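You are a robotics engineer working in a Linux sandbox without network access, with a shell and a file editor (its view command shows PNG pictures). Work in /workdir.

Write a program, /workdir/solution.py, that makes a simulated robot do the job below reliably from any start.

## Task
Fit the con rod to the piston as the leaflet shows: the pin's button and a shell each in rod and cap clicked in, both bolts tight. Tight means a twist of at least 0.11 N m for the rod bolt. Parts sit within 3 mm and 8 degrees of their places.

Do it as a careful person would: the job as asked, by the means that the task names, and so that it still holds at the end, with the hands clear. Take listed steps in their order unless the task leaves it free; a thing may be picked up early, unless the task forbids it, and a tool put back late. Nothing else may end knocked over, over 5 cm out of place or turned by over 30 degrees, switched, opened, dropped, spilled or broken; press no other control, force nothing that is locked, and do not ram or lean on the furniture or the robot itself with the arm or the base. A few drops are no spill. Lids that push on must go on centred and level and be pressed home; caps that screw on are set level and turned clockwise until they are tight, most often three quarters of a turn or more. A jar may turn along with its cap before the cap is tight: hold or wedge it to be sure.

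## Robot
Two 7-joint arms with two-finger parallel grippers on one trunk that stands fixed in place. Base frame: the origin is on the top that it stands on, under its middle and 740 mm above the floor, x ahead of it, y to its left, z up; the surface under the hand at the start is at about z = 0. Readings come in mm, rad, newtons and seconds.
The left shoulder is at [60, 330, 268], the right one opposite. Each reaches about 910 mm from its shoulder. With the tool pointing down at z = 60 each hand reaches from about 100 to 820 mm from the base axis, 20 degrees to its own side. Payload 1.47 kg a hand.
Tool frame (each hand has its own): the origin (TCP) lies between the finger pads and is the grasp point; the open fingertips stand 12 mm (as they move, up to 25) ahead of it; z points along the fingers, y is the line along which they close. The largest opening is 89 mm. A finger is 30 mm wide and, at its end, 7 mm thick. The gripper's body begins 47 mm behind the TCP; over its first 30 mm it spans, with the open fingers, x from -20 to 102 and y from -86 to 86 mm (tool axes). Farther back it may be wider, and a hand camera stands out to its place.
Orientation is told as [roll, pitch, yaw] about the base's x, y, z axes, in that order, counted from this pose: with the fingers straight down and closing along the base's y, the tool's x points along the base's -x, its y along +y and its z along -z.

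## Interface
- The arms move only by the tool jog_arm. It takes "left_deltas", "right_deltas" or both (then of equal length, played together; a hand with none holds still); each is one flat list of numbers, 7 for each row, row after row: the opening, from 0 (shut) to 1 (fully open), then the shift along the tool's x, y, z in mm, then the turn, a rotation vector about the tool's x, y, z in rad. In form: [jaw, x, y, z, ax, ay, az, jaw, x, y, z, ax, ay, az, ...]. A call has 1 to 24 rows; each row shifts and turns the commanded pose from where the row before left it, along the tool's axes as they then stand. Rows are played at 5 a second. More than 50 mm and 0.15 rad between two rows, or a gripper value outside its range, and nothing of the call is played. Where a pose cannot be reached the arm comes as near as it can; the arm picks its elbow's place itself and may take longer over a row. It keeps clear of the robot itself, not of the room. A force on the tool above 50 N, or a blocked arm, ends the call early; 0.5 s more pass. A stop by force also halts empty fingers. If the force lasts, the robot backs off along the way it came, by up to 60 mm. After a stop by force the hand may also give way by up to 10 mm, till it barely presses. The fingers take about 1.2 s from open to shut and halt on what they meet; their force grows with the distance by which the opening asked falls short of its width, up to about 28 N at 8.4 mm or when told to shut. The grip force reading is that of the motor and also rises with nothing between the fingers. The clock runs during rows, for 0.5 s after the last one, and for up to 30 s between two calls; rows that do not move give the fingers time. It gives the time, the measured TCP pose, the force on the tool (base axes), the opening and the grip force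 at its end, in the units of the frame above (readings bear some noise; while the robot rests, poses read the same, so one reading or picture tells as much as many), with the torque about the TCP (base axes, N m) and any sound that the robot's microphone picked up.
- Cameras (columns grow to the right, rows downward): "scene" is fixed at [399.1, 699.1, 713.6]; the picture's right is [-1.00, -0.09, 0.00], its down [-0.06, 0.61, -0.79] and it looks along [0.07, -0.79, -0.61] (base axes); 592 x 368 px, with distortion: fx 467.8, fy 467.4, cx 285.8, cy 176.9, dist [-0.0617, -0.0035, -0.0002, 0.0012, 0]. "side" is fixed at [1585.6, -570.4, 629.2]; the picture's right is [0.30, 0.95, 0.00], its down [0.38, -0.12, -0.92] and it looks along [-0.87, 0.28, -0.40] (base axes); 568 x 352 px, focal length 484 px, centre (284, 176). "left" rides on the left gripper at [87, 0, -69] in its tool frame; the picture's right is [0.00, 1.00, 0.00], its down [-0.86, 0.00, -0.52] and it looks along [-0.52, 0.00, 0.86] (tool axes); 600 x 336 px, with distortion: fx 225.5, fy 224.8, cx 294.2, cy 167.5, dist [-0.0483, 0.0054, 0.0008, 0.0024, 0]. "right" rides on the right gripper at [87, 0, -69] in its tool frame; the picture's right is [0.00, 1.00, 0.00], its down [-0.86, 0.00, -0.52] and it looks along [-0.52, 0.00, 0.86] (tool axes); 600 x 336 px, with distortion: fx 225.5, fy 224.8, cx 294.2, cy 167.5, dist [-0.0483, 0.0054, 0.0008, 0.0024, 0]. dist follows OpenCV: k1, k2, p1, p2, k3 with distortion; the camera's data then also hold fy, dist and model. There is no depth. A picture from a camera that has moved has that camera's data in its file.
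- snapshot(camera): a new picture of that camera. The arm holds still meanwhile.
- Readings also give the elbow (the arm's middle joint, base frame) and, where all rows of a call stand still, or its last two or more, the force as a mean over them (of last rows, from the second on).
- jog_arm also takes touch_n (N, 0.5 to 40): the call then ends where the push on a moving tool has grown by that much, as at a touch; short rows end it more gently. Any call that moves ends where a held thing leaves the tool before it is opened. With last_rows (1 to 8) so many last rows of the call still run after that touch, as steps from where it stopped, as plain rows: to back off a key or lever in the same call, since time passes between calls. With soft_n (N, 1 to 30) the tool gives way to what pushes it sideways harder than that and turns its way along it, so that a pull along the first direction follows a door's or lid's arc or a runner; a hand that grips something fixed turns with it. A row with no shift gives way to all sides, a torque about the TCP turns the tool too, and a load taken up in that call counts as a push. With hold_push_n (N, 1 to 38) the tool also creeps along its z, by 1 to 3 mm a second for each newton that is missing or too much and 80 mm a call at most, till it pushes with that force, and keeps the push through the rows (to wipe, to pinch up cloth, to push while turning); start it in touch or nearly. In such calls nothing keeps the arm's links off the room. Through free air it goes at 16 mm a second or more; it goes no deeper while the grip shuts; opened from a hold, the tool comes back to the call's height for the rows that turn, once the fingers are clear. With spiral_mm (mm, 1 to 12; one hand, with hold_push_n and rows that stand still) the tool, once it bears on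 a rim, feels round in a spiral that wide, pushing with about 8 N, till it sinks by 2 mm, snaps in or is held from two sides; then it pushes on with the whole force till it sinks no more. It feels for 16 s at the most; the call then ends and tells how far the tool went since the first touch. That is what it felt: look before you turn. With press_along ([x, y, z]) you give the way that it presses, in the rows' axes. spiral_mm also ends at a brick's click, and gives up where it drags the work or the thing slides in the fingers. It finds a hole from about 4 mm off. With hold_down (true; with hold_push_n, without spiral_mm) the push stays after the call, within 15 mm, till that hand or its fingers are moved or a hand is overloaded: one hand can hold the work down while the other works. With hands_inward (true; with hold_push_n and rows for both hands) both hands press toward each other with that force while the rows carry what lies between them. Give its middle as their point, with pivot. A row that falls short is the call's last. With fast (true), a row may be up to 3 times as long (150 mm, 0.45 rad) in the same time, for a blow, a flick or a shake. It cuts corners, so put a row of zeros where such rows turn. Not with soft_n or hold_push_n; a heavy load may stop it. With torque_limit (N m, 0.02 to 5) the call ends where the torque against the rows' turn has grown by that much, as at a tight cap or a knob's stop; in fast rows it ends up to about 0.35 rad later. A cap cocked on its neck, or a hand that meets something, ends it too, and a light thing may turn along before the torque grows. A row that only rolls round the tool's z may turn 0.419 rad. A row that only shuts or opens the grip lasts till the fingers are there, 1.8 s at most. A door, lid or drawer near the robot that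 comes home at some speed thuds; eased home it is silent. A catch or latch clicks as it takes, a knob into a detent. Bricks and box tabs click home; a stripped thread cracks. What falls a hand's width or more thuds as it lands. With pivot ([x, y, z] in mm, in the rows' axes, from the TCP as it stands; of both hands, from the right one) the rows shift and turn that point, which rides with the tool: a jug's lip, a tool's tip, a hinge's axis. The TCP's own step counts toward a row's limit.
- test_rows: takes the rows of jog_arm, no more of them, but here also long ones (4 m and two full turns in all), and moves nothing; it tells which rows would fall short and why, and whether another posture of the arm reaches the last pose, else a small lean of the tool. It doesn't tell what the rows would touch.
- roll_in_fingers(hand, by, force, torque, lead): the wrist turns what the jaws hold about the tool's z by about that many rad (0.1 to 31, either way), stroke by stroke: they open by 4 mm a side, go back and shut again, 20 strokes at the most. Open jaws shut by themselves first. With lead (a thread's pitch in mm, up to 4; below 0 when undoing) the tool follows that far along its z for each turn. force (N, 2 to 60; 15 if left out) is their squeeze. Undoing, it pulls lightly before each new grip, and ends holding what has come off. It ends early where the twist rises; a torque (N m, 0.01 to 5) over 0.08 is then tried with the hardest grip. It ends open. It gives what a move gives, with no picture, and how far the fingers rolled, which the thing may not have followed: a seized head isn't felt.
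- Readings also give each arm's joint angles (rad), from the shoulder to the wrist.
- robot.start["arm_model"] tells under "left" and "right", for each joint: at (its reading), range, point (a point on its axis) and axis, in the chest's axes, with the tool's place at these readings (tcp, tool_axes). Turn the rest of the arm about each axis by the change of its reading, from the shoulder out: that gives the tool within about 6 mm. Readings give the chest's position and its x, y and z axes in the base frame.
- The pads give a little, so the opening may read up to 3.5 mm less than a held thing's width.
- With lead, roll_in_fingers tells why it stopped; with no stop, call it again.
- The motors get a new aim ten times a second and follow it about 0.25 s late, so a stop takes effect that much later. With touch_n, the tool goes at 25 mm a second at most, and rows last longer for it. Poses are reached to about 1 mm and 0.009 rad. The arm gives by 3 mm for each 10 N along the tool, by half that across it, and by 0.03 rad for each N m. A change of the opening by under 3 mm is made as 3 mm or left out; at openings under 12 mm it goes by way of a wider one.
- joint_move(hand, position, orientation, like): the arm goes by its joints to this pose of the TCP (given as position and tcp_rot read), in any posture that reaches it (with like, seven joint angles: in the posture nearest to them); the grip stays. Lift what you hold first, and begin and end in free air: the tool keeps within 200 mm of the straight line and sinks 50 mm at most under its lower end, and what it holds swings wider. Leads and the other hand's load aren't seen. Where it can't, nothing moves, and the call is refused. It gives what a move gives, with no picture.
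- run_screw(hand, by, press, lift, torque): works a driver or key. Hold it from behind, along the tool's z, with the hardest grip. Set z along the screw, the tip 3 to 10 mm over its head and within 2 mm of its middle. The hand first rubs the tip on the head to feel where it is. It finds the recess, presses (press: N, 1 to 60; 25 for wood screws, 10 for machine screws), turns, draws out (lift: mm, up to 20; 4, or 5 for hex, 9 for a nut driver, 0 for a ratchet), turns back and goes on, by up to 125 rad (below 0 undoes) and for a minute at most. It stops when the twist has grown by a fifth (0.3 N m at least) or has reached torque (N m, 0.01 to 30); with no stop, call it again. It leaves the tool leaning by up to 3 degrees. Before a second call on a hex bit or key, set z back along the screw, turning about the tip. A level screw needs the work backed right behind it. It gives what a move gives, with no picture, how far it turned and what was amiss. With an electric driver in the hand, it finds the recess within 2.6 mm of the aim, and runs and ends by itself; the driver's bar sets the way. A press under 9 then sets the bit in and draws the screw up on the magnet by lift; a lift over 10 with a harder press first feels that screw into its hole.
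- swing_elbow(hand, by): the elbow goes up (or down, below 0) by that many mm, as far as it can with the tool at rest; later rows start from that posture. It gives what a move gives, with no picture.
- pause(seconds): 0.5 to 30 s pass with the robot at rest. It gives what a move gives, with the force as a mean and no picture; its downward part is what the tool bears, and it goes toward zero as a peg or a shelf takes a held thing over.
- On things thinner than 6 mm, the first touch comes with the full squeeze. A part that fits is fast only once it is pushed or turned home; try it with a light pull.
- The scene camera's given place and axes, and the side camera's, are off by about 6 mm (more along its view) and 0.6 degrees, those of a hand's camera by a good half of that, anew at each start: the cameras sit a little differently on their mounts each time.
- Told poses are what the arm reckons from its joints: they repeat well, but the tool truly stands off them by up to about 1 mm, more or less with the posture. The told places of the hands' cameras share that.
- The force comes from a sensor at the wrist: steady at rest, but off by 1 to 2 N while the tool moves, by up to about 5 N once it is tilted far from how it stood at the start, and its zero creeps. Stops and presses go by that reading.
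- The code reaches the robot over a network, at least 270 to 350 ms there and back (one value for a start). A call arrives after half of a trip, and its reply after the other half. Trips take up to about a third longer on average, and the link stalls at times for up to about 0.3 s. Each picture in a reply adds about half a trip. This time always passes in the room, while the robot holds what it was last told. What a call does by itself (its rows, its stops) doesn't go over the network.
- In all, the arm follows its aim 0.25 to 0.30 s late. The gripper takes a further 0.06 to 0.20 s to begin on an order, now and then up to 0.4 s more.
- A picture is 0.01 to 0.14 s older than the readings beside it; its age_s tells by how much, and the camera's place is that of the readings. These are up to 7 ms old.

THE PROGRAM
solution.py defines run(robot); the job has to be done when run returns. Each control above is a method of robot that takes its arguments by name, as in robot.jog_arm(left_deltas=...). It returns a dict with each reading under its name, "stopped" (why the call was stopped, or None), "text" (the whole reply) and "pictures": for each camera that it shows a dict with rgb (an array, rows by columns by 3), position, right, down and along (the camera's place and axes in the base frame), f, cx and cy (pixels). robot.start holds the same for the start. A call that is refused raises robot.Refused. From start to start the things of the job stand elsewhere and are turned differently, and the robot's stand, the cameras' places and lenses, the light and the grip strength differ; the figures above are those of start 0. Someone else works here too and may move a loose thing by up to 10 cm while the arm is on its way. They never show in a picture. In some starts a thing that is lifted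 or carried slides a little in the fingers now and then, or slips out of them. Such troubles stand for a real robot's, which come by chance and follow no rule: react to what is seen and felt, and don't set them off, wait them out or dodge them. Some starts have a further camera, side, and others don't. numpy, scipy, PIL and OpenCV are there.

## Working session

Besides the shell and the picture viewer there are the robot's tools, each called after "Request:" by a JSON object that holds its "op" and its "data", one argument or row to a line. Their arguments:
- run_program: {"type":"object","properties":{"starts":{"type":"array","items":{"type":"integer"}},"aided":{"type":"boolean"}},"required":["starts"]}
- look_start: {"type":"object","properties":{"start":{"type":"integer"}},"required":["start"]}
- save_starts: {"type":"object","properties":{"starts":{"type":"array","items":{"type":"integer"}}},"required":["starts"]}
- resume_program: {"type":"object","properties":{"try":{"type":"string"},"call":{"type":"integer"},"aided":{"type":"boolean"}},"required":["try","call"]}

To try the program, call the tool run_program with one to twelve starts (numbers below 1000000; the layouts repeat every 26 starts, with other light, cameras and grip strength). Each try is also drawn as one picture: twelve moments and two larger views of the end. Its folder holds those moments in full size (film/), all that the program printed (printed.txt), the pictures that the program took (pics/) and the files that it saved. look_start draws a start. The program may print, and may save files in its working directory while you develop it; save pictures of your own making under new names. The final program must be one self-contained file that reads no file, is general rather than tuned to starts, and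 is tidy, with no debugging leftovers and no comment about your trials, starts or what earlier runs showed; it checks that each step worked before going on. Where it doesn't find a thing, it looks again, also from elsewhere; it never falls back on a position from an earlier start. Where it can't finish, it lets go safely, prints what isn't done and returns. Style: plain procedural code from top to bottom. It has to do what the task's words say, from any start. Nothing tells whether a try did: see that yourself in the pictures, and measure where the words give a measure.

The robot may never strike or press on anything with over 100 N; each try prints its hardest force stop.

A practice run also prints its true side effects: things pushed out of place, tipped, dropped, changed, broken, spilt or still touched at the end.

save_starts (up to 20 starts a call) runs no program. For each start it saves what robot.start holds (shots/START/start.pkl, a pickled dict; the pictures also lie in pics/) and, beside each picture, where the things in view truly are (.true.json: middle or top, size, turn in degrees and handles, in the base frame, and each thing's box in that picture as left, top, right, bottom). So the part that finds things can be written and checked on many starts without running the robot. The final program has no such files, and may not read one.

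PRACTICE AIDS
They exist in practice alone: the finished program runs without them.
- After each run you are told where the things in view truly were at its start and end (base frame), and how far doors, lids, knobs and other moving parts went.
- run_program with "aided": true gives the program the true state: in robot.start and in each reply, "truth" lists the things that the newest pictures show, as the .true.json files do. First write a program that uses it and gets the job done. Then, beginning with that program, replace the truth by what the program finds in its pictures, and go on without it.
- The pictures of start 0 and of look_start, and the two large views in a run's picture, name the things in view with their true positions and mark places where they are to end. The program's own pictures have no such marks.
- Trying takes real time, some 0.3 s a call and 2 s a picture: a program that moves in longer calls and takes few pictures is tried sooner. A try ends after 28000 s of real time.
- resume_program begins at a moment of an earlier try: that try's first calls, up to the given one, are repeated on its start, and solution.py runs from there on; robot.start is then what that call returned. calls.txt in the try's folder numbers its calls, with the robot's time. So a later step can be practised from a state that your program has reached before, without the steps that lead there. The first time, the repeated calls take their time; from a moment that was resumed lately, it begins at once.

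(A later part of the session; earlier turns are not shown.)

```bash
cd /workdir && cat src/30_motion.py
```

```text
# ----------------------------------------------------------------------------------------------
# Moving the arms
# ----------------------------------------------------------------------------------------------
FULL_GAP = 89.0
RANDOM = np.random.default_rng(0)


class Trouble(Exception):
    """A step did not work and has to be looked at again."""


class Hopeless(Exception):
    """A step cannot be done."""


def pose(hand):
    return frame(reading(hand, "position"), Rotation.from_euler("xyz", reading(hand, "tcp_rot")).as_matrix() @ DOWN)


def force(hand):
    return np.array(reading(hand, "contact_force"))


def call(name, **given):
    S["reply"] = getattr(S["robot"], name)(**given)
    S["heard"] += [line for line in S["reply"]["text"].splitlines() if line.startswith("heard")]
    for hand, held in list(S["held"].items()):
        if reading(hand, "finger_gap") < held["width"] - 7:
            del S["held"][hand]
            S["aim"][hand] = pose(hand)
            lose(held["kind"], apply(pose(hand) @ held["part"], MIDDLE[held["kind"]]))
            raise Trouble(f"the {held['kind']} has left the fingers")
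    return S["reply"]


def lose(kind, place):
    """Notes that a part has to be looked for around a place, lying any way."""
    S["dropped"].add(kind)
    S["last seen"][kind] = place


def rest(seconds=0.5):
    call("pause", seconds=seconds)


def commanded(hand):
    """The pose that the hand was last told, or the measured one if a stop has changed that."""
    aim, now = S["aim"][hand], pose(hand)
    off, askew = gap_between(aim, now)
    return frame(aim[:3, 3] if off < 1.0 else now[:3, 3], aim[:3, :3] if askew < 0.011 else now[:3, :3])


def rows_between(hand, A, B, step, twist=0.12):
    distance, angle = gap_between(A, B)
    count = max(1, int(np.ceil(max(distance / step, angle / twist))))
    stations = [blend(A, B, s) for s in np.linspace(0, 1, count + 1)]
    steps = [inv(a) @ b for a, b in zip(stations, stations[1:])]
    return [np.r_[S["jaw"][hand], D[:3, 3], rotvec(D[:3, :3])] for D in steps]


def play(hand, rows, **options):
    """Plays rows and tells why they stopped, or None."""
    for first in range(0, len(rows), 24):
        stopped = call("jog_arm", **{hand + "_deltas": np.ravel(rows[first:first + 24]).tolist()}, **options)["stopped"]
        if stopped:
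            S["aim"][hand] = pose(hand)
            return stopped
    return None


def line(hand, *poses, step=20.0, **options):
    """Leads the tool straight through the poses and tells why it stopped, or None."""
    path = [commanded(hand), *poses]
    S["aim"][hand] = poses[-1]
    return play(hand, [row for A, B in zip(path, path[1:]) for row in rows_between(hand, A, B, step)], **options)


def glide(hand, *poses, step=20.0):
    """A straight move through free air, which has to arrive."""
    stopped = line(hand, *poses, step=step)
    if not stopped and gap_between(pose(hand), poses[-1])[0] > 1.5:
        stopped = line(hand, poses[-1], step=step)
    if stopped or gap_between(pose(hand), poses[-1])[0] > 4:
        raise Trouble(f"the {hand} hand did not arrive ({stopped})")


def settle(hand, T, point=(0, 0, 0)):
    """Trims the hand's place until a point that rides on it stands where the pose T puts it."""
    for _ in range(2):
        error = apply(T, point) - apply(pose(hand), point)
        if not 0.35 < norm(error) < 4:
            return
        play(hand, [np.r_[S["jaw"][hand], error @ T[:3, :3], 0, 0, 0]])


def set_gap(hand, gap):
    """Drives the fingers to an opening and gives the opening that they came to."""
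    S["jaw"][hand] = float(np.clip(gap / FULL_GAP, 0, 1))
    play(hand, [np.r_[S["jaw"][hand], np.zeros(6)]] * 2)
    return reading(hand, "finger_gap")


def dense(poses, step, twist):
    found = [poses[0]]
    for A, B in zip(poses, poses[1:]):
        distance, angle = gap_between(A, B)
        count = max(1, int(np.ceil(max(distance / step, angle / twist))))
        found += [blend(A, B, s) for s in np.linspace(0, 1, count + 1)[1:]]
    return found


def travel(q, goal):
    """A measure of the joints' way from postures to a goal."""
    return np.abs(q - goal) @ [1, 1, 1, 1, 0.7, 0.8, 0.3]


def course(hand, poses, start=None, other=None, toward=None):
    """Costs and postures at the first pose from which the arm can lead the tool through all of them, best first.

    Ways with a part in the hand count most: the way here if it has one, or the way on toward a posture."""
    other = S["parked"][OTHER[hand]] if other is None else other
    first = q = postures(hand, poses[0], 72) if start is None else start[None]
    cost = np.zeros(len(q))
    for T in dense(poses, 45, 0.25):
        if not len(q):
            break
        q, arrived = follow(hand, q, T)
        room, free = arm_room(hand, q, other), joint_room(q)
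        strain = (2 * np.maximum(1 - room / 40, 0) ** 2 + 2 * np.maximum(1 - free / 0.45, 0) ** 2
                  + 3 * np.maximum(1.0 - q[:, 3], 0) + 3 * np.maximum(0.35 - np.abs(np.sin(q[:, 5])), 0)
                  + np.maximum(1 - (links(hand, q)[1][3][:, 2] - 200) / 250, 0))
        good = arrived & (room > 0) & (free > 0.06)
        first, q, cost = first[good], q[good], np.maximum(cost, strain)[good]
    cost += (0.15 if hand in S["held"] else 0.04) * travel(first, joints(hand)) + (0 if toward is None else 0.15 * travel(first, toward))
    cost += max((SHOULDER[hand][1] - poses[0][1, 3]) / SHOULDER[hand][1] - 1, 0)
    order = np.argsort(cost)
    return cost[order], first[order]


def joint_path(hand, goal, leeway):
    """Joint vectors that lead from where the arm stands to the goal with room to spare, or None.

    The tool rises by no more than the leeway above the higher end, and keeps well over the bench if that is small."""
    other, balls = whole_arm(OTHER[hand]), tool_balls(hand)

    def rooms(q):
        Rs, ps = links(hand, q)
        poses = np.tile(np.eye(4), (len(q), 1, 1))
        poses[:, :3, :3], poses[:, :3, 3] = Rs[6], ps[6]
        room, height = tool_room(poses, balls, other=other)
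        return arm_room(hand, q, other), np.minimum(room, height - S["unknown height"]), ps[6]

    ends = np.array([joints(hand), goal])
    arm_ends, tool_ends, places = rooms(ends)
    edge = min(apply(inv(S["F"]), places)[:, 1].min() - 25, -100 - leeway / 2)

    def reach(a, b):
        """The share of the way from a to b that is free."""
        shares = np.linspace(0, 1, int(np.abs(b - a).max() / 0.035) + 2)
        q = a + shares[:, None] * (b - a)
        arm, tool, place = rooms(q)
        bad = arm < np.minimum((arm_ends - 1 + 10 * np.abs(q[:, None] - ends).max(axis=2)).min(axis=1), 12)
        bad |= tool < np.minimum((tool_ends - 2 + 0.2 * cdist(place, places)).min(axis=1), 35)
        bad |= (place[:, 2] > places[:, 2].max() + leeway) | (apply(inv(S["F"]), place)[:, 1] < edge)
        return shares[max(bad.argmax() - 3, 0)] if bad.any() else 1.0

    trees = [[[q]] for q in ends]
    for tree in trees:
        for _ in range(4):
            q = tree[-1][-1]
            raised, arrived = follow(hand, q[None], moved(tool_pose(hand, q), 60 * EZ))
            if arrived[0] and joint_room(raised[0]) > 0.03 and reach(q, raised[0]) == 1:
                tree.append(tree[-1] + [raised[0]])
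    path = next((a + b[::-1] for a in trees[0] for b in trees[1] if reach(a[-1], b[-1]) == 1), None)
    for attempt in range(500):
        if path:
            break
        aim = ends[0] + RANDOM.uniform() * (ends[1] - ends[0]) + RANDOM.normal(size=7) * (0.5 + attempt / 200)
        aim, grown = np.clip(aim, Q_LOW + 0.1, Q_HIGH - 0.1), {}
        for side in (attempt % 2, 1 - attempt % 2):
            branch = min(trees[side], key=lambda b: norm(b[-1] - aim))
            share = reach(branch[-1], aim)
            if share == 0:
                break
            aim = branch[-1] + share * (aim - branch[-1])
            grown[side] = branch + [aim]
            trees[side].append(grown[side])
        if len(grown) == 2 and share == 1:
            path = grown[0] + grown[1][-2::-1]
    short = path and [path[0]]
    while path and len(path) > 1:
        path = path[next(i for i in range(len(path) - 1, 0, -1) if i == 1 or reach(path[0], path[i]) == 1):]
        short.append(path[0])
    return short


def euler(T):
    R = T[:3, :3] @ DOWN
    yaw = np.arctan2(R[1, 0], R[0, 0])
    R = rot(-yaw * EZ) @ R
    return [float(a) for a in (np.arctan2(-R[1, 2], R[1, 1]), np.arctan2(-R[2, 0], R[0, 0]), yaw)]


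def swing(hand, a, b):
    """One straight stretch in joint space, in pieces that the robot takes as they are."""
    places = links(hand, a + np.linspace(0, 1, 9)[:, None] * (b - a))[1][6]
    bulge = norm(places - np.linspace(places[0], places[-1], 9), axis=1).max()
    if np.abs(b - a).max() < 2.0 and bulge < 110 and places[:, 2].min() > min(places[0, 2], places[-1, 2]) - 25:
        T = tool_pose(hand, b)
        try:
            stopped = call("joint_move", hand=hand, position=T[:3, 3].tolist(), orientation=euler(T), like=(b * MIRROR[hand]).tolist())["stopped"]
            S["aim"][hand] = T
            if stopped:
                raise Trouble(f"the {hand} arm was stopped on its way ({stopped})")
            return np.abs(joints(hand) - b).max() < 0.45
        except S["robot"].Refused:
            if np.abs(b - a).max() < 0.12:
                return False
    return swing(hand, a, (a + b) / 2) and swing(hand, (a + b) / 2, b)


def go(hand, choices):
    """Takes the arm through free air to the first of these postures that it finds a way to."""
    for leeway in (130, 260, 2000) if hand in S["held"] else (2000,):
        for goal in choices[:12:3]:
            path = joint_path(hand, goal, leeway)
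            if path and all(swing(hand, a, b) for a, b in zip(path, path[1:]) if np.abs(b - a).max() > 0.004):
                return
    raise Trouble(f"the {hand} arm found no way")


def arm_cover(hand, q):
    """Balls that cover an arm and its open gripper in a posture."""
    centres, R, p = arm_balls(hand, q[None])
    tool = np.array([(0, s * 45, -25, 50) for s in (-1, 1)] + [(0, 0, -110, 65), (90, 0, -83, 28)], float)
    return np.concatenate([np.c_[centres[0], ARM_BALLS[:, 4]], np.c_[tool[:, :3] @ R[0].T + p[0], tool[:, 3]]])


def choose_parking():
    """For each arm a posture in which it keeps out of the other's way."""
    S["parked"] = {hand: arm_cover(hand, joints(hand))[:2] for hand in HANDS}
    S["parking"] = {}
    busy = np.array([S["F"][:2, 3], (300, 0)])
    for hand in HANDS:
        found = []
        for angle in rad(np.arange(-150, 151, 30)):
            T = frame(SHOULDER[hand] + 260 * heading(angle) + 170 * EZ, rot(angle * EZ) @ DOWN)
            if tool_room([T], gripper_balls(FULL_GAP))[0][0] > 30:
                cost, q = course(hand, [T])
                found += [(c + 4 * np.exp(-cdist(arm_cover(hand, p)[4:, :2], busy) / 250).mean(axis=0).sum(), p) for c, p in zip(cost[:8], q)]
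        S["parking"][hand] = np.array([p for _, p in sorted(found, key=lambda entry: entry[0])])
    S["parked"] = {hand: arm_cover(hand, S["parking"][hand][0]) for hand in HANDS}


def park(hand):
    if np.abs(joints(hand) - S["parking"][hand][0]).max() > 0.3:
        go(hand, S["parking"][hand])


def take_up(option):
    """Brings a hand to the first pose of an option, with the other arm out of the way."""
    hand = option["hand"]
    if OTHER[hand] not in S["held"]:
        park(OTHER[hand])
    go(hand, option["postures"])
    return hand
```

```bash
cd /workdir && cat src/40_fit.py src/45_shapes.py
```

```text
# ----------------------------------------------------------------------------------------------
# Shapes, and fitting their edges to pictures. A shape is a set of prisms with points on their edges.
# ----------------------------------------------------------------------------------------------
ALONG_X = frame(R=np.array([[0.0, 0, 1], [1, 0, 0], [0, 1, 0]]))  # for prisms drawn in (y, z)
ALONG_Y = frame(R=np.array([[1.0, 0, 0], [0, 0, -1], [0, 1, 0]]))  # for prisms drawn in (x, z)


def arc(radius, first, last, centre=(0, 0), step=15):
    angles = rad(np.linspace(first, last, int(np.ceil(abs(last - first) / step)) + 1))
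    return np.add(centre, radius * np.c_[np.cos(angles), np.sin(angles)])


def circle(radius, centre=(0, 0), step=15):
    return arc(radius, 0, 360, centre, step)[:-1]


def prism(T, low, high, outline, *holes):
    """The outline with its holes, drawn out from low to high along the z axis of T."""
    loops = []
    for loop, sense in [(outline, 1)] + [(hole, -1) for hole in holes]:
        loop = np.array(loop, float)
        area = np.sum(loop[:, 0] * np.roll(loop[:, 1], -1) - loop[:, 1] * np.roll(loop[:, 0], -1))
        loops.append(loop if area * sense > 0 else loop[::-1])
    return {"T": T, "low": min(low, high), "high": max(low, high), "loops": loops,
            "a": np.concatenate(loops), "b": np.concatenate([np.roll(loop, -1, axis=0) for loop in loops])}


def cuboid(xs, ys, zs):
    return prism(np.eye(4), *zs, [(xs[0], ys[0]), (xs[1], ys[0]), (xs[1], ys[1]), (xs[0], ys[1])])


def tube(low, high, radius, bore=0, centre=(0, 0)):
    return prism(np.eye(4), low, high, circle(radius, centre), *([circle(bore, centre)] if bore else []))


def placed(T, prisms):
    return [{**p, "T": T @ p["T"]} for p in prisms]


def within(p, xy):
    """Which points lie inside the outline of a prism."""
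    a, b = p["a"], p["b"]
    spans = (a[:, 1] > xy[:, 1:]) != (b[:, 1] > xy[:, 1:])
    slope = (b[:, 0] - a[:, 0]) / np.where(a[:, 1] == b[:, 1], 1, b[:, 1] - a[:, 1])
    return np.sum(spans & (xy[:, :1] < a[:, 0] + (xy[:, 1:] - a[:, 1]) * slope), axis=1) % 2 == 1


def buried(prisms, points):
    inside = np.zeros(len(points), bool)
    for p in prisms:
        local = apply(inv(p["T"]), points)
        near = (local[:, 2] > p["low"]) & (local[:, 2] < p["high"])
        inside[near] |= within(p, local[near, :2])
    return inside


def hidden(prisms, points, eye):
    """Which points the prisms hide from an eye."""
    covered = np.zeros(len(points), bool)
    for p in prisms:
        back = inv(p["T"])
        local = apply(back, points)
        ray = apply(back, eye) - local
        ends = np.sort((np.array([p["low"], p["high"]]) - local[:, 2:]) / (ray[:, 2:] + 1e-9), axis=1).clip(0, 1)
        start, end = local[:, :2] + ends[:, :1] * ray[:, :2], local[:, :2] + ends[:, 1:] * ray[:, :2]
        near = (~covered & (ends[:, 0] < ends[:, 1]) & (np.maximum(start, end) > p["a"].min(axis=0)).all(axis=1)
                & (np.minimum(start, end) < p["a"].max(axis=0)).all(axis=1))
        if near.any():
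            start, way, side = start[near], (end - start)[near], p["b"] - p["a"]
            dx, dy = p["a"][:, 0] - start[:, :1], p["a"][:, 1] - start[:, 1:]
            cross = way[:, :1] * side[:, 1] - way[:, 1:] * side[:, 0] + 1e-12
            s, t = (dx * side[:, 1] - dy * side[:, 0]) / cross, (dx * way[:, 1:] - dy * way[:, :1]) / cross
            covered[near] = ((s > 0) & (s < 1) & (t >= 0) & (t < 1)).any(axis=1) | within(p, start)
    return covered


def shape(prisms, spacing=1.5):
    """Prisms with points on their edges: each with the edge's direction and the normals of its two faces."""
    rows = []
    for p in prisms:
        own, length = [], p["high"] - p["low"]
        count = max(1, int(length / spacing))
        levels = p["low"] + (np.arange(count) + 0.5) / count * length
        for loop in p["loops"]:
            sides = np.c_[np.roll(loop, -1, axis=0) - loop, np.zeros(len(loop))]
            ways = unit(sides)
            normals = np.cross(ways, EZ)
            for i, corner in enumerate(loop):
                count = max(1, int(norm(sides[i]) / spacing))
                for level, face in ((p["low"], -EZ), (p["high"], EZ)):
                    own += [[np.r_[corner, level] + sides[i] * (k + 0.5) / count, ways[i], normals[i], face] for k in range(count)]
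                own += [[np.r_[corner, level], EZ, normals[i - 1], normals[i]] for level in levels]
        own = np.array(own) @ p["T"][:3, :3].T
        own[:, 0] += p["T"][:3, 3]
        rows.append(own)
    rows = np.concatenate(rows)
    rows = rows[np.random.default_rng(0).permutation(len(rows))]
    sharp = np.sum(rows[:, 2] * rows[:, 3], axis=1) < 0.75
    aside = 0.2 * (rows[:, 2] - rows[:, 3])
    seam = sharp & (buried(prisms, rows[:, 0] + aside) | buried(prisms, rows[:, 0] - aside))
    return {"prisms": prisms, "edges": rows[~seam], "sharp": sharp[~seam]}


def read_picture(picture, camera):
    """A picture with its camera's pose and lens, ready for fitting."""
    rgb = picture["rgb"].astype(np.float32)
    soft = cv2.GaussianBlur(rgb, (0, 0), 1.0)
    gx, gy = cv2.Sobel(soft, -1, 1, 0, scale=1 / 8), cv2.Sobel(soft, -1, 0, 1, scale=1 / 8)
    xx, xy, yy = (gx * gx).sum(axis=2), (gx * gy).sum(axis=2), (gy * gy).sum(axis=2)
    return {"rgb": rgb, "light": (rgb / 255) ** 2.2, "camera": camera, "slants": np.dstack([xx, xy, yy]) / (xx + yy + 40)[..., None],
            "focal": np.array([picture["f"], picture.get("fy", picture["f"])]), "centre": np.array([picture["cx"], picture["cy"]]),
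            "dist": np.array(picture.get("dist", np.zeros(5)))}


def distort(view, xy):
    k1, k2, p1, p2, k3 = view["dist"]
    x, y = xy[..., 0], xy[..., 1]
    r = np.minimum(x * x + y * y, 3.5)
    gain = 1 + r * (k1 + r * (k2 + r * k3))
    return np.stack([x * gain + 2 * p1 * x * y + p2 * (r + 2 * x * x), y * gain + p1 * (r + 2 * y * y) + 2 * p2 * x * y], axis=-1)


def project(view, points):
    """Pixels of points; those behind the camera fall far outside the picture."""
    local = apply(inv(view["camera"]), points)
    xy = np.clip(local[..., :2] / np.maximum(local[..., 2:], 1e-3), -8, 8)
    return distort(view, xy) * view["focal"] + view["centre"]


def sight(view, pixels, height):
    """Where the rays through pixels meet the level plane at this height."""
    xy = wanted = (np.asarray(pixels, float) - view["centre"]) / view["focal"]
    for _ in range(6):
        xy = xy + wanted - distort(view, xy)
    rays = np.concatenate([xy, np.ones(xy.shape[:-1] + (1,))], axis=-1) @ view["camera"][:3, :3].T
    eye = view["camera"][:3, 3]
    return eye + rays * (height - eye[2]) / np.minimum(rays[..., 2:], -1e-3)


def framed(view, pixels, margin=2):
    return np.all((pixels > margin) & (pixels < np.array(view["rgb"].shape[1::-1]) - 1 - margin), axis=-1)


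def sample(image, pixels):
    """Image values at pixels (n x m x 2); zero outside the image."""
    pixels = pixels.astype(np.float32)
    return cv2.remap(image, pixels[..., 0], pixels[..., 1], cv2.INTER_LINEAR)


def silhouette(view, prisms):
    """The pixels that the prisms cover."""
    mask = np.zeros(view["rgb"].shape[:2], np.uint8)
    for p in prisms:
        ends = [np.c_[xy, np.full(len(xy), z)] for xy, z in ((p["a"], p["low"]), (p["b"], p["low"]), (p["b"], p["high"]), (p["a"], p["high"]))]
        points = apply(p["T"], np.stack(ends, axis=1))
        ahead = apply(inv(view["camera"]), points)[..., 2] > 5
        walls = np.round(project(view, points) * 16).astype(np.int32)
        for wall in walls[ahead.all(axis=1)]:
            cv2.fillConvexPoly(mask, wall, 1, shift=4)
        for end in (0, 3):
            if ahead[:, end].all():
                cv2.fillPoly(mask, np.split(walls[:, end].copy(), np.cumsum([len(loop) for loop in p["loops"]])[:-1]), 1, shift=4)
    return mask


def seen_edges(view, model, T, cover=()):
    """The points on the shape's edges that the view shows, about one in 2 x 2 pixels: places, pixels and normals."""
    eye = apply(inv(T), view["camera"][:3, 3])
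    edges = model["edges"]
    facing = np.sum((eye - edges[:, :1]) * edges[:, 2:], axis=2) > 0
    edges = edges[np.where(model["sharp"], facing.any(axis=1), facing[:, 0] != facing[:, 1])]
    pixels = project(view, apply(T, edges[:, 0]))
    inside = framed(view, pixels, 4)
    edges, pixels = edges[inside], pixels[inside]
    lifted = edges[:, 0] + 0.15 * unit(edges[:, 2] + edges[:, 3])
    free = ~hidden(model["prisms"] + placed(inv(T), cover), lifted, eye)
    edges, pixels = edges[free], pixels[free]
    first = np.unique((pixels // 2) @ [1, 1000], return_index=True)[1]
    edges, pixels = edges[first], pixels[first]
    points = apply(T, edges[:, 0])
    way = unit(project(view, points + 0.1 * edges[:, 1] @ T[:3, :3].T) - pixels)
    return points, pixels, way[:, ::-1] * [1, -1]


def edge_offsets(view, pixels, normals, reach):
    """How far along each normal the picture's nearest edge lies, and how clear it is (0 to 1)."""
    steps = np.arange(-reach - 1.5, reach + 1.51, 0.5)
    line = pixels[:, None] + steps[:, None] * normals[:, None]
    aside = normals[:, None, ::-1] * [1, -1]
    profile = sum(sample(view["light"], line + s * aside) for s in (-1, 0, 1)) / 3
    profile = profile * 116 / (profile.mean(axis=(1, 2), keepdims=True) + 0.004) ** 0.545
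    slope = norm(profile[:, 4:] + profile[:, 3:-1] - profile[:, 1:-3] - profile[:, :-4], axis=2) / 3
    before, middle, after, steps = slope[:, :-2], slope[:, 1:-1], slope[:, 2:], steps[3:-3]
    clear = np.where((middle >= before) & (middle > after), middle ** 2 / (middle ** 2 + 100), 0)
    best = np.arange(len(pixels)), np.argmax(np.sqrt(middle) * clear * np.exp(-(steps / reach) ** 2), axis=1)
    fine = 0.25 * (before[best] - after[best]) / np.minimum(before[best] - 2 * middle[best] + after[best], -1e-6)
    return steps[best[1]] + fine.clip(-0.3, 0.3), clear[best]


def freedoms(pivot, R, shifts, turns):
    """The ways that a pose may be off: along the axes of R and about them through a pivot, by about so many mm and degrees.

    Each is a row with the shift at the base's origin and the turn."""
    ways = np.zeros((6, 6))
    ways[:3, :3], ways[3:, 3:] = R.T * np.array(shifts)[:, None], R.T * rad(turns)[:, None]
    ways[3:, :3] = np.cross(pivot, ways[3:, 3:])
    return ways[np.r_[shifts, turns] > 0]


def displaced(T, move):
    pivot = T[:3, 3]
    half = rot(move[3:] / 2)
    return frame(pivot + half @ (move[:3] + np.cross(move[3:], pivot)), half @ half @ T[:3, :3])


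def align(sights, search):
    """Finds by how much of each way the shapes have to move to lie on the pictures' edges.

    A sight is a view, a shape, its pose, its ways, and prisms that stand in front of it.
    Gives the amounts, and the share of the shapes' edges that were found."""
    count = len(sights[0][3])
    amount = np.zeros(count)
    for spread, reach in ([(1.0, 0), (0.3, 0)] if search else []) + [(0, 2.5), (0, 2.0), (0, 1.5), (0, None)]:
        seen = []
        for view, model, T, ways, cover in sights:
            points, pixels, normals = seen_edges(view, model, displaced(T, amount @ ways), cover)
            if len(points):
                speed = ways[:, :3] + np.cross(ways[:, 3:], points[:, None])
                seen.append((view, pixels, normals, (project(view, points[:, None] + 0.01 * speed) - pixels[:, None]) * 100))
        if sum(len(s[1]) for s in seen) < 8:
            return amount, 0.0
        if spread:
            tries = RANDOM.normal(size=(int(1500 * spread), count)) * spread
            tries[0] = 0
            worth = []
            for view, pixels, normals, motion in seen:
                some = slice(None, None, len(pixels) // 200 + 1)
                x, y = normals[some].T
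                slants = sample(view["slants"], pixels[some] + np.tensordot(tries, motion[some], (1, 1)))
                worth.append(np.sum(slants * np.c_[x * x - 0.4 * y * y, 2.8 * x * y, y * y - 0.4 * x * x].astype(np.float32), axis=2))
            amount = amount + tries[np.argmax(np.hstack(worth).mean(axis=1) - 0.006 * np.sum((amount + tries) ** 2, axis=1))]
            continue
        offset, clear = np.hstack([edge_offsets(view, pixels, normals, reach or 1.5) for view, pixels, normals, _ in seen])
        if reach is None:
            return amount, float(np.mean(clear * np.exp(-(offset / 0.9) ** 2)))
        J = np.concatenate([np.sum(motion * normals[:, None], axis=2) for _, _, normals, motion in seen])
        trust = clear * np.concatenate([np.full(len(s[1]), min(1.0, 150 / len(s[1]))) for s in seen])
        step = np.zeros(count)
        for _ in range(4):
            weight = trust / (1 + ((offset - J @ step) / (0.3 * reach)) ** 2)
            step = np.linalg.solve(J.T @ (J * weight[:, None]) + np.eye(count), J.T @ (weight * offset) - amount)
        amount = amount + step


def fit(views, model, T, ways, cover=(), search=True):
    """The pose near T at which a shape fits these hand views best, and how well it does."""
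    amount, quality = align([(view, model, T, ways, view["gripper"] + list(cover)) for view in views], search)
    return displaced(T, amount @ ways), quality


# ----------------------------------------------------------------------------------------------
# The things of the job. Rod, cap and shells have their origin in the middle of the big end, with
# x through the bolts and z as they stand when fitted; round parts have z along their axis.
# The fixture's x runs through its posts and its y along the piston's bore, the way the pin goes in.
# ----------------------------------------------------------------------------------------------
BORE_HEIGHT, SPLIT_HEIGHT, BOLT_SPAN, CAP_HEIGHT = 54.0, 194.0, 34.0, 34.0
SIDES = (-1, 1)
HALF_TURN, UPSIDE_DOWN = turn(EZ, np.pi), turn(EX, np.pi)
ON_SIDE = turn(EX, np.pi / 2)


def half_ring(outer, inner, half_width, side):
    return prism(ALONG_Y, -half_width, half_width, np.r_[arc(outer, 0, 180 * side, step=10), arc(inner, 180 * side, 0, step=10)])


def finger_prisms(gap):
    y, z = gap / 2, tip(gap)
    return [part for s in SIDES for part in (cuboid((-14.6, 14.6), (s * y, s * (y + 2)), (z - 38.1, z - 0.8)),
                                             cuboid((-16.1, 16.1), (s * (y + 2), s * (y + 6.9)), (z - 38.3, z)),
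                                             cuboid((-7.9, 7.9), (s * (y + 6.9), s * (y + 14)), (z - 58, z - 11.2)))]


def knuckle_prisms(gap):
    y, z = gap / 2 + 11, tip(gap) - 48
    return [prism(ALONG_X, -16, 16, [(s * (y - 12), z + 4), (s * (y - 5), z + 10), (s * (y + 7), z + 10), (s * (y + 50), z - 25),
                                     (s * 50, -75), (0, -75), (0, -45)]) for s in SIDES]


def fixture_prisms():
    found = [cuboid((-95.2, 95.2), (-56.3, 56.3), (0, 9.7)), tube(9.7, 21.6, 50, 42.5)]
    for s in SIDES:
        found += [tube(9.7, 11.8, 7.9, 0, (s * 82, t * 43)) for t in SIDES]
        found += [cuboid((s * 56.8, s * 70.7), (-15.8, 15.8), (9.7, 170.6)), cuboid((s * 29.6, s * 56.8), (-15.8, 15.8), (163.1, 170.6)),
                  cuboid((s * 46.9, s * 72), (-16, 16), (170.6, 184.6))]
        found += [cuboid((s * 34, s * 42.8), (t * 12.6, t * 16), (170.6, 184.6)) for t in SIDES]
    return found


def piston_prisms():
    bosses = [prism(ALONG_Y, s * 13, s * 33.3, circle(18, (0, BORE_HEIGHT)), circle(12.6, (0, BORE_HEIGHT))) for s in SIDES]
    skirts = [prism(np.eye(4), 34, 78, np.r_[arc(42, a - 50, a + 50, step=10), arc(38, a + 50, a - 50, step=10)]) for a in (0, 180)]
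    return [tube(12, 34, 42), *bosses, *skirts, prism(ALONG_Y, -41, -33.3, circle(12, (0, BORE_HEIGHT)))]


def rod_prisms():
    found = [half_ring(32.5, 25.4, 12, -1), prism(ALONG_Y, -11, 11, circle(17.5, (0, -140)), circle(12.6, (0, -140))),
             prism(ALONG_Y, -3, 3, [(-11.2, -30), (11.2, -30), (6.1, -125), (-6.1, -125)])]
    for s in SIDES:
        found += [tube(-22, -6, 8.3, 4, (s * BOLT_SPAN, 0)), tube(-6, 0, 8.3, 6.6, (s * BOLT_SPAN, 0)),
                  prism(ALONG_Y, -7, 7, [(s * 15.5, -28), (s * 11.2, -28), (s * 6.1, -128), (s * 10.4, -128)])]
    return found


def cap_prisms():
    return [half_ring(32.5, 25.4, 12, 1)] + [tube(low, high, 8.3, bore, (s * BOLT_SPAN, 0))
                                             for s in SIDES for low, high, bore in ((0, 10, 6.7), (10, CAP_HEIGHT, 4.3))]


def leaflet_prisms():
    board = prism(ALONG_X, -210, 210, [(-96, 0), (-94, 0), (96, 264), (94, 265)])
    return [board, cuboid((-210, 210), (-96, 96), (0, 2)), prism(ALONG_X, -110, 110, [(-94, 0), (96, 0), (96, 264)])]


SHELL = [half_ring(25.1, 22.5, 11, -1)]
PRISMS = {"fixture": fixture_prisms(), "piston": piston_prisms(), "rod": rod_prisms(), "cap": cap_prisms(),
          "lined cap": cap_prisms() + placed(UPSIDE_DOWN, SHELL), "copper shell": SHELL, "bright shell": SHELL,
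          "pin": [tube(-31.3, 31.3, 11.9, 6.3)], "button": [tube(0, 12, 5.5), tube(12, 20, 11.9)], "dowel": [tube(-8, 8, 6, 4)],
          "bolt": [tube(-47.7, 0, 3.8), tube(0, 2, 8.2), tube(2, 13.8, 7.6)], "leaflet": leaflet_prisms()}
SHAPES = {kind: shape(prisms, {"fixture": 2.0, "leaflet": 6.0}.get(kind, 0.8)) for kind, prisms in PRISMS.items()}

# How each part can lie on the bench: its pose, the turn about the vertical after which it looks the same (0 if round),
# and how much less likely that is than the way it is laid out.
SHELL_RESTS = [(shift(z=25.1), 180, 0), (shift(z=11) @ ON_SIDE, 360, 1), (UPSIDE_DOWN, 180, 1)]
CAP_RESTS = [(shift(z=CAP_HEIGHT) @ UPSIDE_DOWN, 180, 0), (shift(z=12) @ ON_SIDE, 360, 1), (np.eye(4), 180, 1)]
RESTS = {"rod": [(shift(z=12) @ ON_SIDE @ shift(z=79), 360, 0)],
         "pin": [(shift(z=26) @ ON_SIDE, 180, 0), (shift(z=12) @ ON_SIDE, 180, 0), (shift(z=31.5), 0, 1)],
         "button": [(np.eye(4), 0, 0), (shift(z=20) @ UPSIDE_DOWN, 0, 0.3), (shift(z=9.5) @ turn(EX, rad(57)) @ shift(z=-10), 360, 0.3),
                    (shift(z=12) @ ON_SIDE @ shift(z=-12), 360, 1)],
         "dowel": [(shift(z=8), 0, 0), (shift(z=6) @ ON_SIDE, 180, 1)],
         "copper shell": SHELL_RESTS, "bright shell": SHELL_RESTS, "cap": CAP_RESTS, "lined cap": CAP_RESTS,
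         "bolt": [(shift(z=6.4) @ turn(EX, rad(85)) @ shift(z=17), 360, 0)]}
MIDDLE = {kind: (SHAPES[kind]["edges"][:, 0].min(axis=0) + SHAPES[kind]["edges"][:, 0].max(axis=0)) / 2 for kind in RESTS}
# How red each part looks and how bright beside the mat, as logarithms.
TINTS = {"rod": (0, -0.3), "cap": (0, -0.4), "lined cap": (0, -0.25), "pin": (0, 0.15), "button": (0, 0.4), "dowel": (-0.12, -0.45),
         "copper shell": (0.38, -0.3), "bright shell": (0, 0.05), "bolt": (-0.1, -0.8)}
```

```bash
cd /workdir && cat src/55_look.py src/57_find.py
```

```text
# ----------------------------------------------------------------------------------------------
# Taking pictures and finding the fixture
# ----------------------------------------------------------------------------------------------
BENCH_LOW, BENCH_HIGH = np.array([-660.0, -248.0]), np.array([600.0, 500.0])  # in the fixture's frame


def told_camera(picture):
    return frame(picture["position"], axes(picture["along"], picture["down"]))


def gripper_prisms(hand):
    gap = reading(hand, "finger_gap")
    return placed(pose(hand), finger_prisms(gap) + knuckle_prisms(gap))


def hand_view(hand, picture):
    view = read_picture(picture, pose(hand) @ S["mount"][hand])
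    gap = reading(hand, "finger_gap")
    gripper = gripper_prisms(hand) + (gripper_prisms(OTHER[hand]) if gap_between(*map(pose, HANDS))[0] < 200 else [])
    view.update(hand=hand, tool=pose(hand), gap=gap, gripper=gripper, arms=np.concatenate([whole_arm(OTHER[hand]), whole_arm(hand)[:12]]))
    return view


def look(hand):
    return hand_view(hand, S["robot"].snapshot(camera=hand)["pictures"][hand])


def mount_ways(view, shifts, turns):
    return freedoms(view["camera"][:3, 3], view["tool"][:3, :3], (shifts,) * 3, (turns,) * 3)


def finger_sight(view, ways):
    return view, shape(finger_prisms(view["gap"]), 0.8), view["tool"], ways, placed(view["tool"], knuckle_prisms(view["gap"]))


def correct_mount(views, move):
    """Corrects a hand's camera by the move that its first view took for the things that it shows."""
    view = views[0]
    S["mount"][view["hand"]] = mount = inv(displaced(view["tool"], move)) @ view["camera"]
    for view in views:
        view["camera"] = view["tool"] @ mount


def calibrate_on_fingers(views):
    """Finds how a hand's camera sits on its mount from pictures of the hand's own fingers."""
    sights = [finger_sight(view, mount_ways(view, 4, 0.4)) for view in views]
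    amount, _ = max((align(sights, True) for _ in range(5)), key=lambda found: found[1])
    correct_mount(views, amount @ sights[0][3])


def calibrate_on_fixture(views, F):
    """Fits the fixture's pose and both cameras' mounts together, and tells how well they fit."""
    for search in (True, False, False):
        if search:
            F = fit(views, SHAPES["fixture"], F, freedoms(F[:3, 3], np.eye(3), (6, 6, 0), (0, 0, 1.5)), placed(F, PRISMS["piston"]))[0]
        own = np.zeros((15, 6))
        own[12:] = freedoms(F[:3, 3], np.eye(3), (3, 3, 0), (0, 0, 0.5))
        sights, firsts = [], {}
        for view in views:
            ways = np.zeros((15, 6))
            ways[6 * HANDS.index(view["hand"]):][:6] = mount_ways(view, 1.5, 0.4)
            firsts.setdefault(view["hand"], ways)
            sights += [finger_sight(view, ways), (view, SHAPES["fixture"], F, ways + own, view["gripper"] + placed(F, PRISMS["piston"]))]
        amount, quality = align(sights, False)
        F = displaced(F, amount @ own)
        for hand, ways in firsts.items():
            correct_mount([view for view in views if view["hand"] == hand], amount @ ways)
    return F, quality


def colours(view):
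    """Where a picture is blue, and how green and how bright it is (as logarithms)."""
    r, g, b = np.moveaxis(cv2.GaussianBlur(view["rgb"], (0, 0), 0.7) + 4, 2, 0)
    return (b > 1.1 * g + 2) & (g > 1.08 * r + 3), np.log(g / r), np.log(r + g + b)


def best_place(evidence, marks, angles):
    """The pose on the bench at which the marks (x, y, z, layer) gather the most evidence, and how much.

    Evidence is a list of views, each with its layers: pictures of what speaks for a mark and against it."""
    step, pad, size = 6.0, 75, (150, 290)
    grid = np.stack(np.meshgrid(np.arange(-pad, size[0] + pad), np.arange(-pad, size[1] + pad) - size[1] // 2, indexing="ij"), axis=2) * step
    votes = {(z, layer): sum(sample(layers[layer], project(view, np.dstack([grid, np.full(grid.shape[:2], z)]))) for view, layers in evidence)
             for z, layer in {mark[2:] for mark in marks}}
    found = []
    for angle in angles:
        cells = pad + np.round(apply(turn(EZ, angle), np.array(marks)[:, :3]) / step).astype(int)
        score = sum(votes[mark[2:]][i:i + size[0], j:j + size[1]] for mark, (i, j, _) in zip(marks, cells))
        i, j = np.unravel_index(score.argmax(), score.shape)
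        found.append((shift(*grid[pad + i, pad + j]) @ turn(EZ, angle), score[i, j] / len(marks)))
    return max(found, key=lambda entry: entry[1])


def rough_fixture(views):
    """The fixture's pose from where the pictures show the blue of its posts and holders."""
    marks = [(s * x, 0, z, 0) for s in SIDES for x, z in ((64, 60), (64, 100), (64, 140), (64, 175), (45, 175))]
    marks += [(0, s * 48, 15, 0) for s in SIDES] + [(x, 45, 5, 0) for x in (190, 250, 310, -420, -355, -290)]
    away = [cv2.distanceTransform((~colours(view)[0]).astype(np.uint8), cv2.DIST_L2, 3) for view in views]
    return best_place([(view, [np.exp(-(np.minimum(d, 30) / 6) ** 2) - 0.35]) for view, d in zip(views, away)], marks, rad(np.arange(0, 360, 2)))


def view_options(target, distance, slants=(0, 25, 45), azimuths=np.arange(0, 360, 45)):
    """Tool poses from which a hand's camera looks at a point."""
    found = []
    for slant in rad(slants):
        for azimuth in rad(azimuths):
            ahead = np.sin(slant) * heading(azimuth) - np.cos(slant) * EZ
            down = np.cos(slant) * heading(azimuth) + np.sin(slant) * EZ
            for side in SIDES if slant else (1,):
                T = frame(target - distance * ahead, axes(ahead, side * down)) @ inv(S["told mount"]["right"])
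                room, height = tool_room([T], gripper_balls(FULL_GAP))
                if min(room[0] - 15, height[0] - S["unknown height"] - 15) > 0:
                    found.append({"poses": [T], "cost": 2.5 * abs(slant - rad(slants[0])) + max(1 - room[0] / 60, 0)})
    return found


def view_from(option):
    hand = take_up(option)
    if reading(hand, "finger_gap") < FULL_GAP - 4:
        set_gap(hand, FULL_GAP)
    return look(hand)


def tour(targets, height):
    """Views of these points from above, as far as they can be reached."""
    options = [cheapest(view_options(target, height) + view_options(target, height + 120, (40, 55))) for target in targets]
    views = []
    for option in sorted(filter(None, options), key=lambda o: o["hand"]):
        option = cheapest([option], [option["hand"]])
        try:
            views.append(view_from(option))
        except Trouble as trouble:
            print("a view is left out:", trouble)
    return views


def set_fixture(F):
    S["F"] = F
    S["obstacles"].update(bench_obstacles(F))


# ----------------------------------------------------------------------------------------------
# Finding the loose parts
# ----------------------------------------------------------------------------------------------
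def solid_prisms(solid):
    """An obstacle as prisms, in slices so that it still shows where it reaches behind a camera."""
    T, half, radius = solid
    levels = np.linspace(-half[2], half[2], int(half[2] / 25) + 2)
    return placed(T, [tube(*zs, radius) if radius else cuboid(*zip(-half[:2], half[:2]), zs) for zs in zip(levels, levels[1:])])


def standing(skip=()):
    """Prisms of all that stands on the bench for good, or has been fitted, and can hide a part."""
    found = [p for name in (*robot_obstacles(), "cartons") for solid in S["obstacles"][name] for p in solid_prisms(solid)]
    return found + [p for name, (kind, T) in S["fitted"].items() if name not in skip for p in placed(T, PRISMS[kind])]


def arm_mask(view):
    mask = silhouette(view, view["gripper"])
    depth = apply(inv(view["camera"]), view["arms"][:, :3])[:, 2]
    for ball in view["arms"][depth > view["arms"][:, 3]]:
        across = axes(ball[:3] - view["camera"][:3, 3], EY + 0.3 * EX)[:, :2]
        cv2.fillConvexPoly(mask, np.round(project(view, ball[:3] + circle(ball[3] + 4) @ across.T)).astype(np.int32), 1)
    return mask


def read_bench(view):
    """Adds to a view which pixels show free bench top, and how much each differs from the mat (0 to 1)."""
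    blue, green, bright = colours(view)
    rows, columns = green.shape
    pixels = np.stack(np.meshgrid(np.arange(0, columns, 4), np.arange(0, rows, 4)), axis=2) + 1.5
    spots = apply(inv(S["F"]), sight(view, pixels, 0))[..., :2]
    bench = np.all((spots > BENCH_LOW) & (spots < BENCH_HIGH), axis=2).astype(np.uint8)
    covered = cv2.dilate(arm_mask(view) | silhouette(view, standing()), np.ones((5, 5), np.uint8))
    free = (cv2.resize(bench, None, fx=4, fy=4, interpolation=cv2.INTER_NEAREST)[:rows, :columns] > 0) & (covered == 0)
    mat = free & ~blue & (green > 0.6 * np.median(green[free])) if free.any() else free
    usual = []
    for layer in (green, bright):
        small = [cv2.resize((mat * a).astype(np.float32), None, fx=0.25, fy=0.25, interpolation=cv2.INTER_AREA) for a in (layer, 1)]
        total, share = (cv2.GaussianBlur(a, (0, 0), 3.5) + 0.01 * cv2.GaussianBlur(a, (0, 0), 15) + 1e-5 * a.mean() for a in small)
        usual.append(cv2.resize(total / np.maximum(share, 1e-12), (columns, rows)))
    greyer = np.clip(((usual[0] - green) / np.maximum(usual[0], 0.15) - 0.25) / 0.5, 0, 1)
    lit = np.clip((np.abs(bright - usual[1]) - 0.2) / 0.5, 0, 1)
    view.update(free=free.astype(np.float32), green=green, shade=bright - usual[1], foreign=((1 - (1 - greyer) * (1 - lit)) * free * ~blue).astype(np.float32))
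    return view


def find_leaflet(views):
    """The leaflet's pose, from a pale board that has the green mat before it and beside it, and how well that fits."""
    evidence = []
    for view in map(read_bench, views):
        usual = np.percentile(view["green"][view["free"] > 0], 75) if view["free"].any() else 1.0
        mat = np.clip(view["green"] / usual * 4 - 1.5, 0, 1).astype(np.float32)
        evidence.append((view, [(1 - mat) * view["free"] - 2 * mat, (2 * mat - 1) * view["free"]]))
    marks = [(x, -95 + 0.72 * z, z, 0) for x in (-200, -100, 0, 100, 200) for z in (10, 80, 160, 250)]
    marks += [(x, -108, 0, 1) for x in np.arange(-200, 201, 40)] + [(s * 222, y, 0, 1) for s in SIDES for y in (-100, -80)]
    ahead = np.arctan2(S["F"][1, 0], S["F"][0, 0])
    T, score = best_place(evidence, marks, ahead + rad(np.arange(-50, 51, 2)))
    return fit(views, SHAPES["leaflet"], T, freedoms(T[:3, 3], np.eye(3), (5, 5, 0), (0, 0, 1.2)))[0], score


def surface_points(kind):
    """Points spread over a part's surface, in its own frame."""
    found = []
    for p in PRISMS[kind]:
        grid = np.stack(np.meshgrid(*[np.arange(a + 0.7, b, 1.5) for a, b in zip(p["a"].min(axis=0), p["a"].max(axis=0))]), axis=2).reshape(-1, 2)
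        grid = grid[within(p, grid)]
        levels = np.linspace(p["low"] + 0.5, p["high"] - 0.5, int((p["high"] - p["low"]) / 1.5) + 1)
        found.append(apply(p["T"], np.c_[np.tile(grid, (len(levels), 1)), np.repeat(levels, len(grid))]))
    found = np.concatenate(found)
    return found[RANDOM.permutation(len(found))[:2500]]


POINTS = {kind: surface_points(kind) for kind in RESTS}
SIZE = {kind: norm(POINTS[kind] - MIDDLE[kind], axis=1).max() for kind in RESTS}


def stencil(view, kind, T, scale):
    """A part's outline in a view shrunk by scale, with a band round it, and the pixel of its first corner."""
    pixels = (project(view, apply(T, POINTS[kind])) + 0.5) / scale - 0.5
    corner = np.floor(pixels.min(axis=0)).astype(int) - 4
    cells = np.round(pixels - corner).astype(int)
    inside = np.zeros(cells.max(axis=0)[::-1] + 5, np.uint8)
    inside[cells[:, 1], cells[:, 0]] = 1
    inside = cv2.morphologyEx(inside, cv2.MORPH_CLOSE, np.ones((3, 3), np.uint8))
    return inside.astype(np.float32), (cv2.dilate(inside, np.ones((7, 7), np.uint8)) - inside).astype(np.float32), corner


def cut(image, first, size):
    return sample(image, np.stack(np.meshgrid(np.arange(size[0]), np.arange(size[1])), axis=2) + first)


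def guesses(view, wanted, near=None, radius=0.0):
    """Poses at which parts of the wanted kinds and rests would explain a patch that differs from the mat."""
    labels, _ = ndimage.label(ndimage.binary_closing(view["foreign"] > 0.5, iterations=2))
    found = []
    for number, box in enumerate(ndimage.find_objects(labels), 1):
        pixels = np.argwhere(labels[box] == number)[:, ::-1] + [box[1].start, box[0].start]
        spot = sight(view, pixels.mean(axis=0), 12)
        ray = spot - view["camera"][:3, 3]
        grain = (ray @ view["camera"][:3, 2]) / view["focal"][0]
        if grain > 2.6 or -ray[2] < 0.45 * norm(ray) or (near is not None and norm((spot - near)[:2]) > radius + 40):
            continue
        scale = max(1.0, 1.5 / grain)
        shrunk = [cv2.resize(view[name], None, fx=1 / scale, fy=1 / scale, interpolation=cv2.INTER_AREA) for name in ("foreign", "free")]
        low, high = pixels.min(axis=0) / scale, pixels.max(axis=0) / scale
        for kind, rest in wanted:
            lying, period, rarity = RESTS[kind][rest]
            span = 1.3 * SIZE[kind] / grain / scale + 8
            first = np.minimum(low - span, high - 1.7 * span).astype(int)
            seen, known = (cut(image, first, np.maximum(high + span, low + 1.7 * span) - first) for image in shrunk)
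            tries = []
            for angle in rad(np.arange(0, period or 1, 10 if SIZE[kind] > 28 else 15)):
                T = turn(EZ, angle) @ lying
                T = moved(T, (spot - apply(T, MIDDLE[kind])) * [1, 1, 0])
                inside, band, corner = stencil(view, kind, T, scale)
                if not 0.2 < len(pixels) / scale ** 2 / inside.sum() < (60 if rarity < 1 else 3) or np.any(np.greater(inside.shape, seen.shape)):
                    break
                hit, spill, shown = (cv2.matchTemplate(a, b, cv2.TM_CCORR) for a, b in ((seen, inside), (seen, band), (known, inside)))
                overlap = hit / (0.7 * shown + 0.3 * inside.sum() + spill)
                row, column = np.unravel_index(overlap.argmax(), overlap.shape)
                middle = apply(T, MIDDLE[kind])
                there = sight(view, project(view, middle) + (first + [column, row] - corner) * scale, middle[2])
                tries.append({"overlap": overlap[row, column], "kind": kind, "rest": rest, "T": moved(T, there - middle)})
            found += sorted(tries, key=lambda guess: -guess["overlap"])[:1]
    return [guess for guess in found if guess["overlap"] > 0.3]


def centre(part):
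    return apply(part["T"], MIDDLE[part["kind"]])


def looks(views, part):
    """How well a part covers what differs from the mat, how much of it is seen, and how red and how bright it is."""
    sums = np.zeros(5)
    for view in views:
        if framed(view, project(view, centre(part)), 0):
            scale = max(1.0, 250 / norm(centre(part) - view["camera"][:3, 3]))
            inside, band, corner = stencil(view, part["kind"], part["T"], scale)
            area = (np.stack(np.meshgrid(*[np.arange(n) for n in inside.shape[::-1]]), axis=2) + corner + 0.5) * scale - 0.5
            foreign, free, green, shade = (sample(view[name], area) for name in ("foreign", "free", "green", "shade"))
            hit = foreign * inside
            sums += np.array([hit.sum(), (free * inside).sum(), (foreign * band).sum(), (hit * green).sum(), (hit * shade).sum()]) * scale ** 2
    hit, shown, spill, green, shade = sums
    return hit / (shown + spill + 5), shown, -green / (hit + 1), shade / (hit + 1)


def judge(views, part):
    """The part fitted to the views that show it, with a score from 0 to 1; None if they show too little of it."""
    views = [view for view in views if framed(view, project(view, centre(part)), -10)]
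    if looks(views, part)[1] < 25:
        return None
    model = SHAPES[part["kind"]]
    level = fit(views, model, part["T"], freedoms(centre(part), np.eye(3), (2, 2, 0.7), (0, 0, 5)))
    leaning = fit(views, model, level[0], freedoms(centre(part), np.eye(3), (1, 1, 1.5), (5, 5, 3)))
    T, quality = leaning if leaning[1] > level[1] + 0.05 else level
    return {**part, "T": T, "score": quality * likeness(views, {**part, "T": T})}


def identify(views, part):
    """Like judge, but unless the part fits very well as it is, it is tried in all the ways that it can lie."""
    kind, best = part["kind"], judge(views, part)
    if not best or best["score"] > 0.45:
        return best
    ahead, target = (best["T"] @ inv(RESTS[kind][part["rest"]][0]))[:3, 0], project(views[-1], apply(best["T"], POINTS[kind])).mean(axis=0)
    for rest, (lying, period, _) in enumerate(RESTS[kind]):
        for angle in rad(np.arange(0, period or 1, 15 if SIZE[kind] < 20 else 180)):
            T = turn(EZ, angle + np.arctan2(ahead[1], ahead[0])) @ lying
            middle = apply(T, POINTS[kind].mean(axis=0))
            guess = {**part, "rest": rest, "T": moved(T, sight(views[-1], target, middle[2]) - middle)}
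            other = judge(views, guess) if likeness(views, guess) > best["score"] else None
            best = other if other and other["score"] > best["score"] + 0.02 else best
    return best


def likeness(views, part):
    overlap, shown, red, shade = looks(views, part)
    usual_red, usual_shade = TINTS[part["kind"]]
    tint = np.exp(-((red - usual_red) / 0.25) ** 2 - ((shade - usual_shade) / 0.7) ** 2)
    return overlap * tint * shown / (shown + 25) * (1 - 0.15 * RESTS[part["kind"]][part["rest"]][2])


def touching(a, b):
    if norm(centre(a) - centre(b)) > SIZE[a["kind"]] + SIZE[b["kind"]]:
        return False
    gaps = cdist(*[apply(part["T"], POINTS[part["kind"]][:400])[:, :2] for part in (a, b)])
    return max(np.mean(gaps.min(axis=0) < 3), np.mean(gaps.min(axis=1) < 3)) > 0.25


def boxes(kind, T):
    return [block(T @ p["T"], (*p["a"].min(axis=0), p["low"]), (*p["a"].max(axis=0), p["high"])) for p in PRISMS[kind]]


def set_loose(parts):
    S["loose"] = [{**part, "name": f"loose {number}"} for number, part in enumerate(parts)]
    S["obstacles"] = {name: solids for name, solids in S["obstacles"].items() if not name.startswith("loose")}
    S["obstacles"].update({part["name"]: boxes(part["kind"], part["T"]) for part in S["loose"]})


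def review(views, near=None, radius=0.0):
    """Brings the list of loose parts up to date with these views, near a point or all over the bench."""
    views = [read_bench(view) for view in views]
    wanted = [(kind, rest) for kind in set(S["to fit"]) for rest, (_, _, rarity) in enumerate(RESTS[kind]) if rarity < 1 or kind in S["dropped"]]
    fresh = []
    for guess in sorted((g for view in views for g in guesses(view, wanted, near, radius)), key=lambda g: -g["overlap"]):
        if not any((g["kind"], g["rest"]) == (guess["kind"], guess["rest"]) and norm(centre(g) - centre(guess)) < 6 for g in fresh):
            fresh.append(guess)
    found, kept = [], []
    for part in S["loose"]:
        close = near is not None and norm((centre(part) - near)[:2]) < radius
        found.append(close and judge(views, part) or {**part, "score": min(part["score"], 0.25)})
    for like, guess in sorted(((likeness(views, guess), guess) for guess in fresh), key=lambda entry: -entry[0]):
        if like > 0.22 and not any(part["score"] > 0.7 * like and touching(part, guess) for part in found):
            found += filter(None, [judge(views, guess)])
    for part in sorted(found, key=lambda p: -p["score"] * SIZE[p["kind"]] ** 0.25):
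        same = sum(other["kind"] == part["kind"] for other in kept)
        if part["score"] > 0.1 and same < S["to fit"].count(part["kind"]) and not any(touching(part, other) for other in kept):
            kept.append(part)
    set_loose(kept)
```

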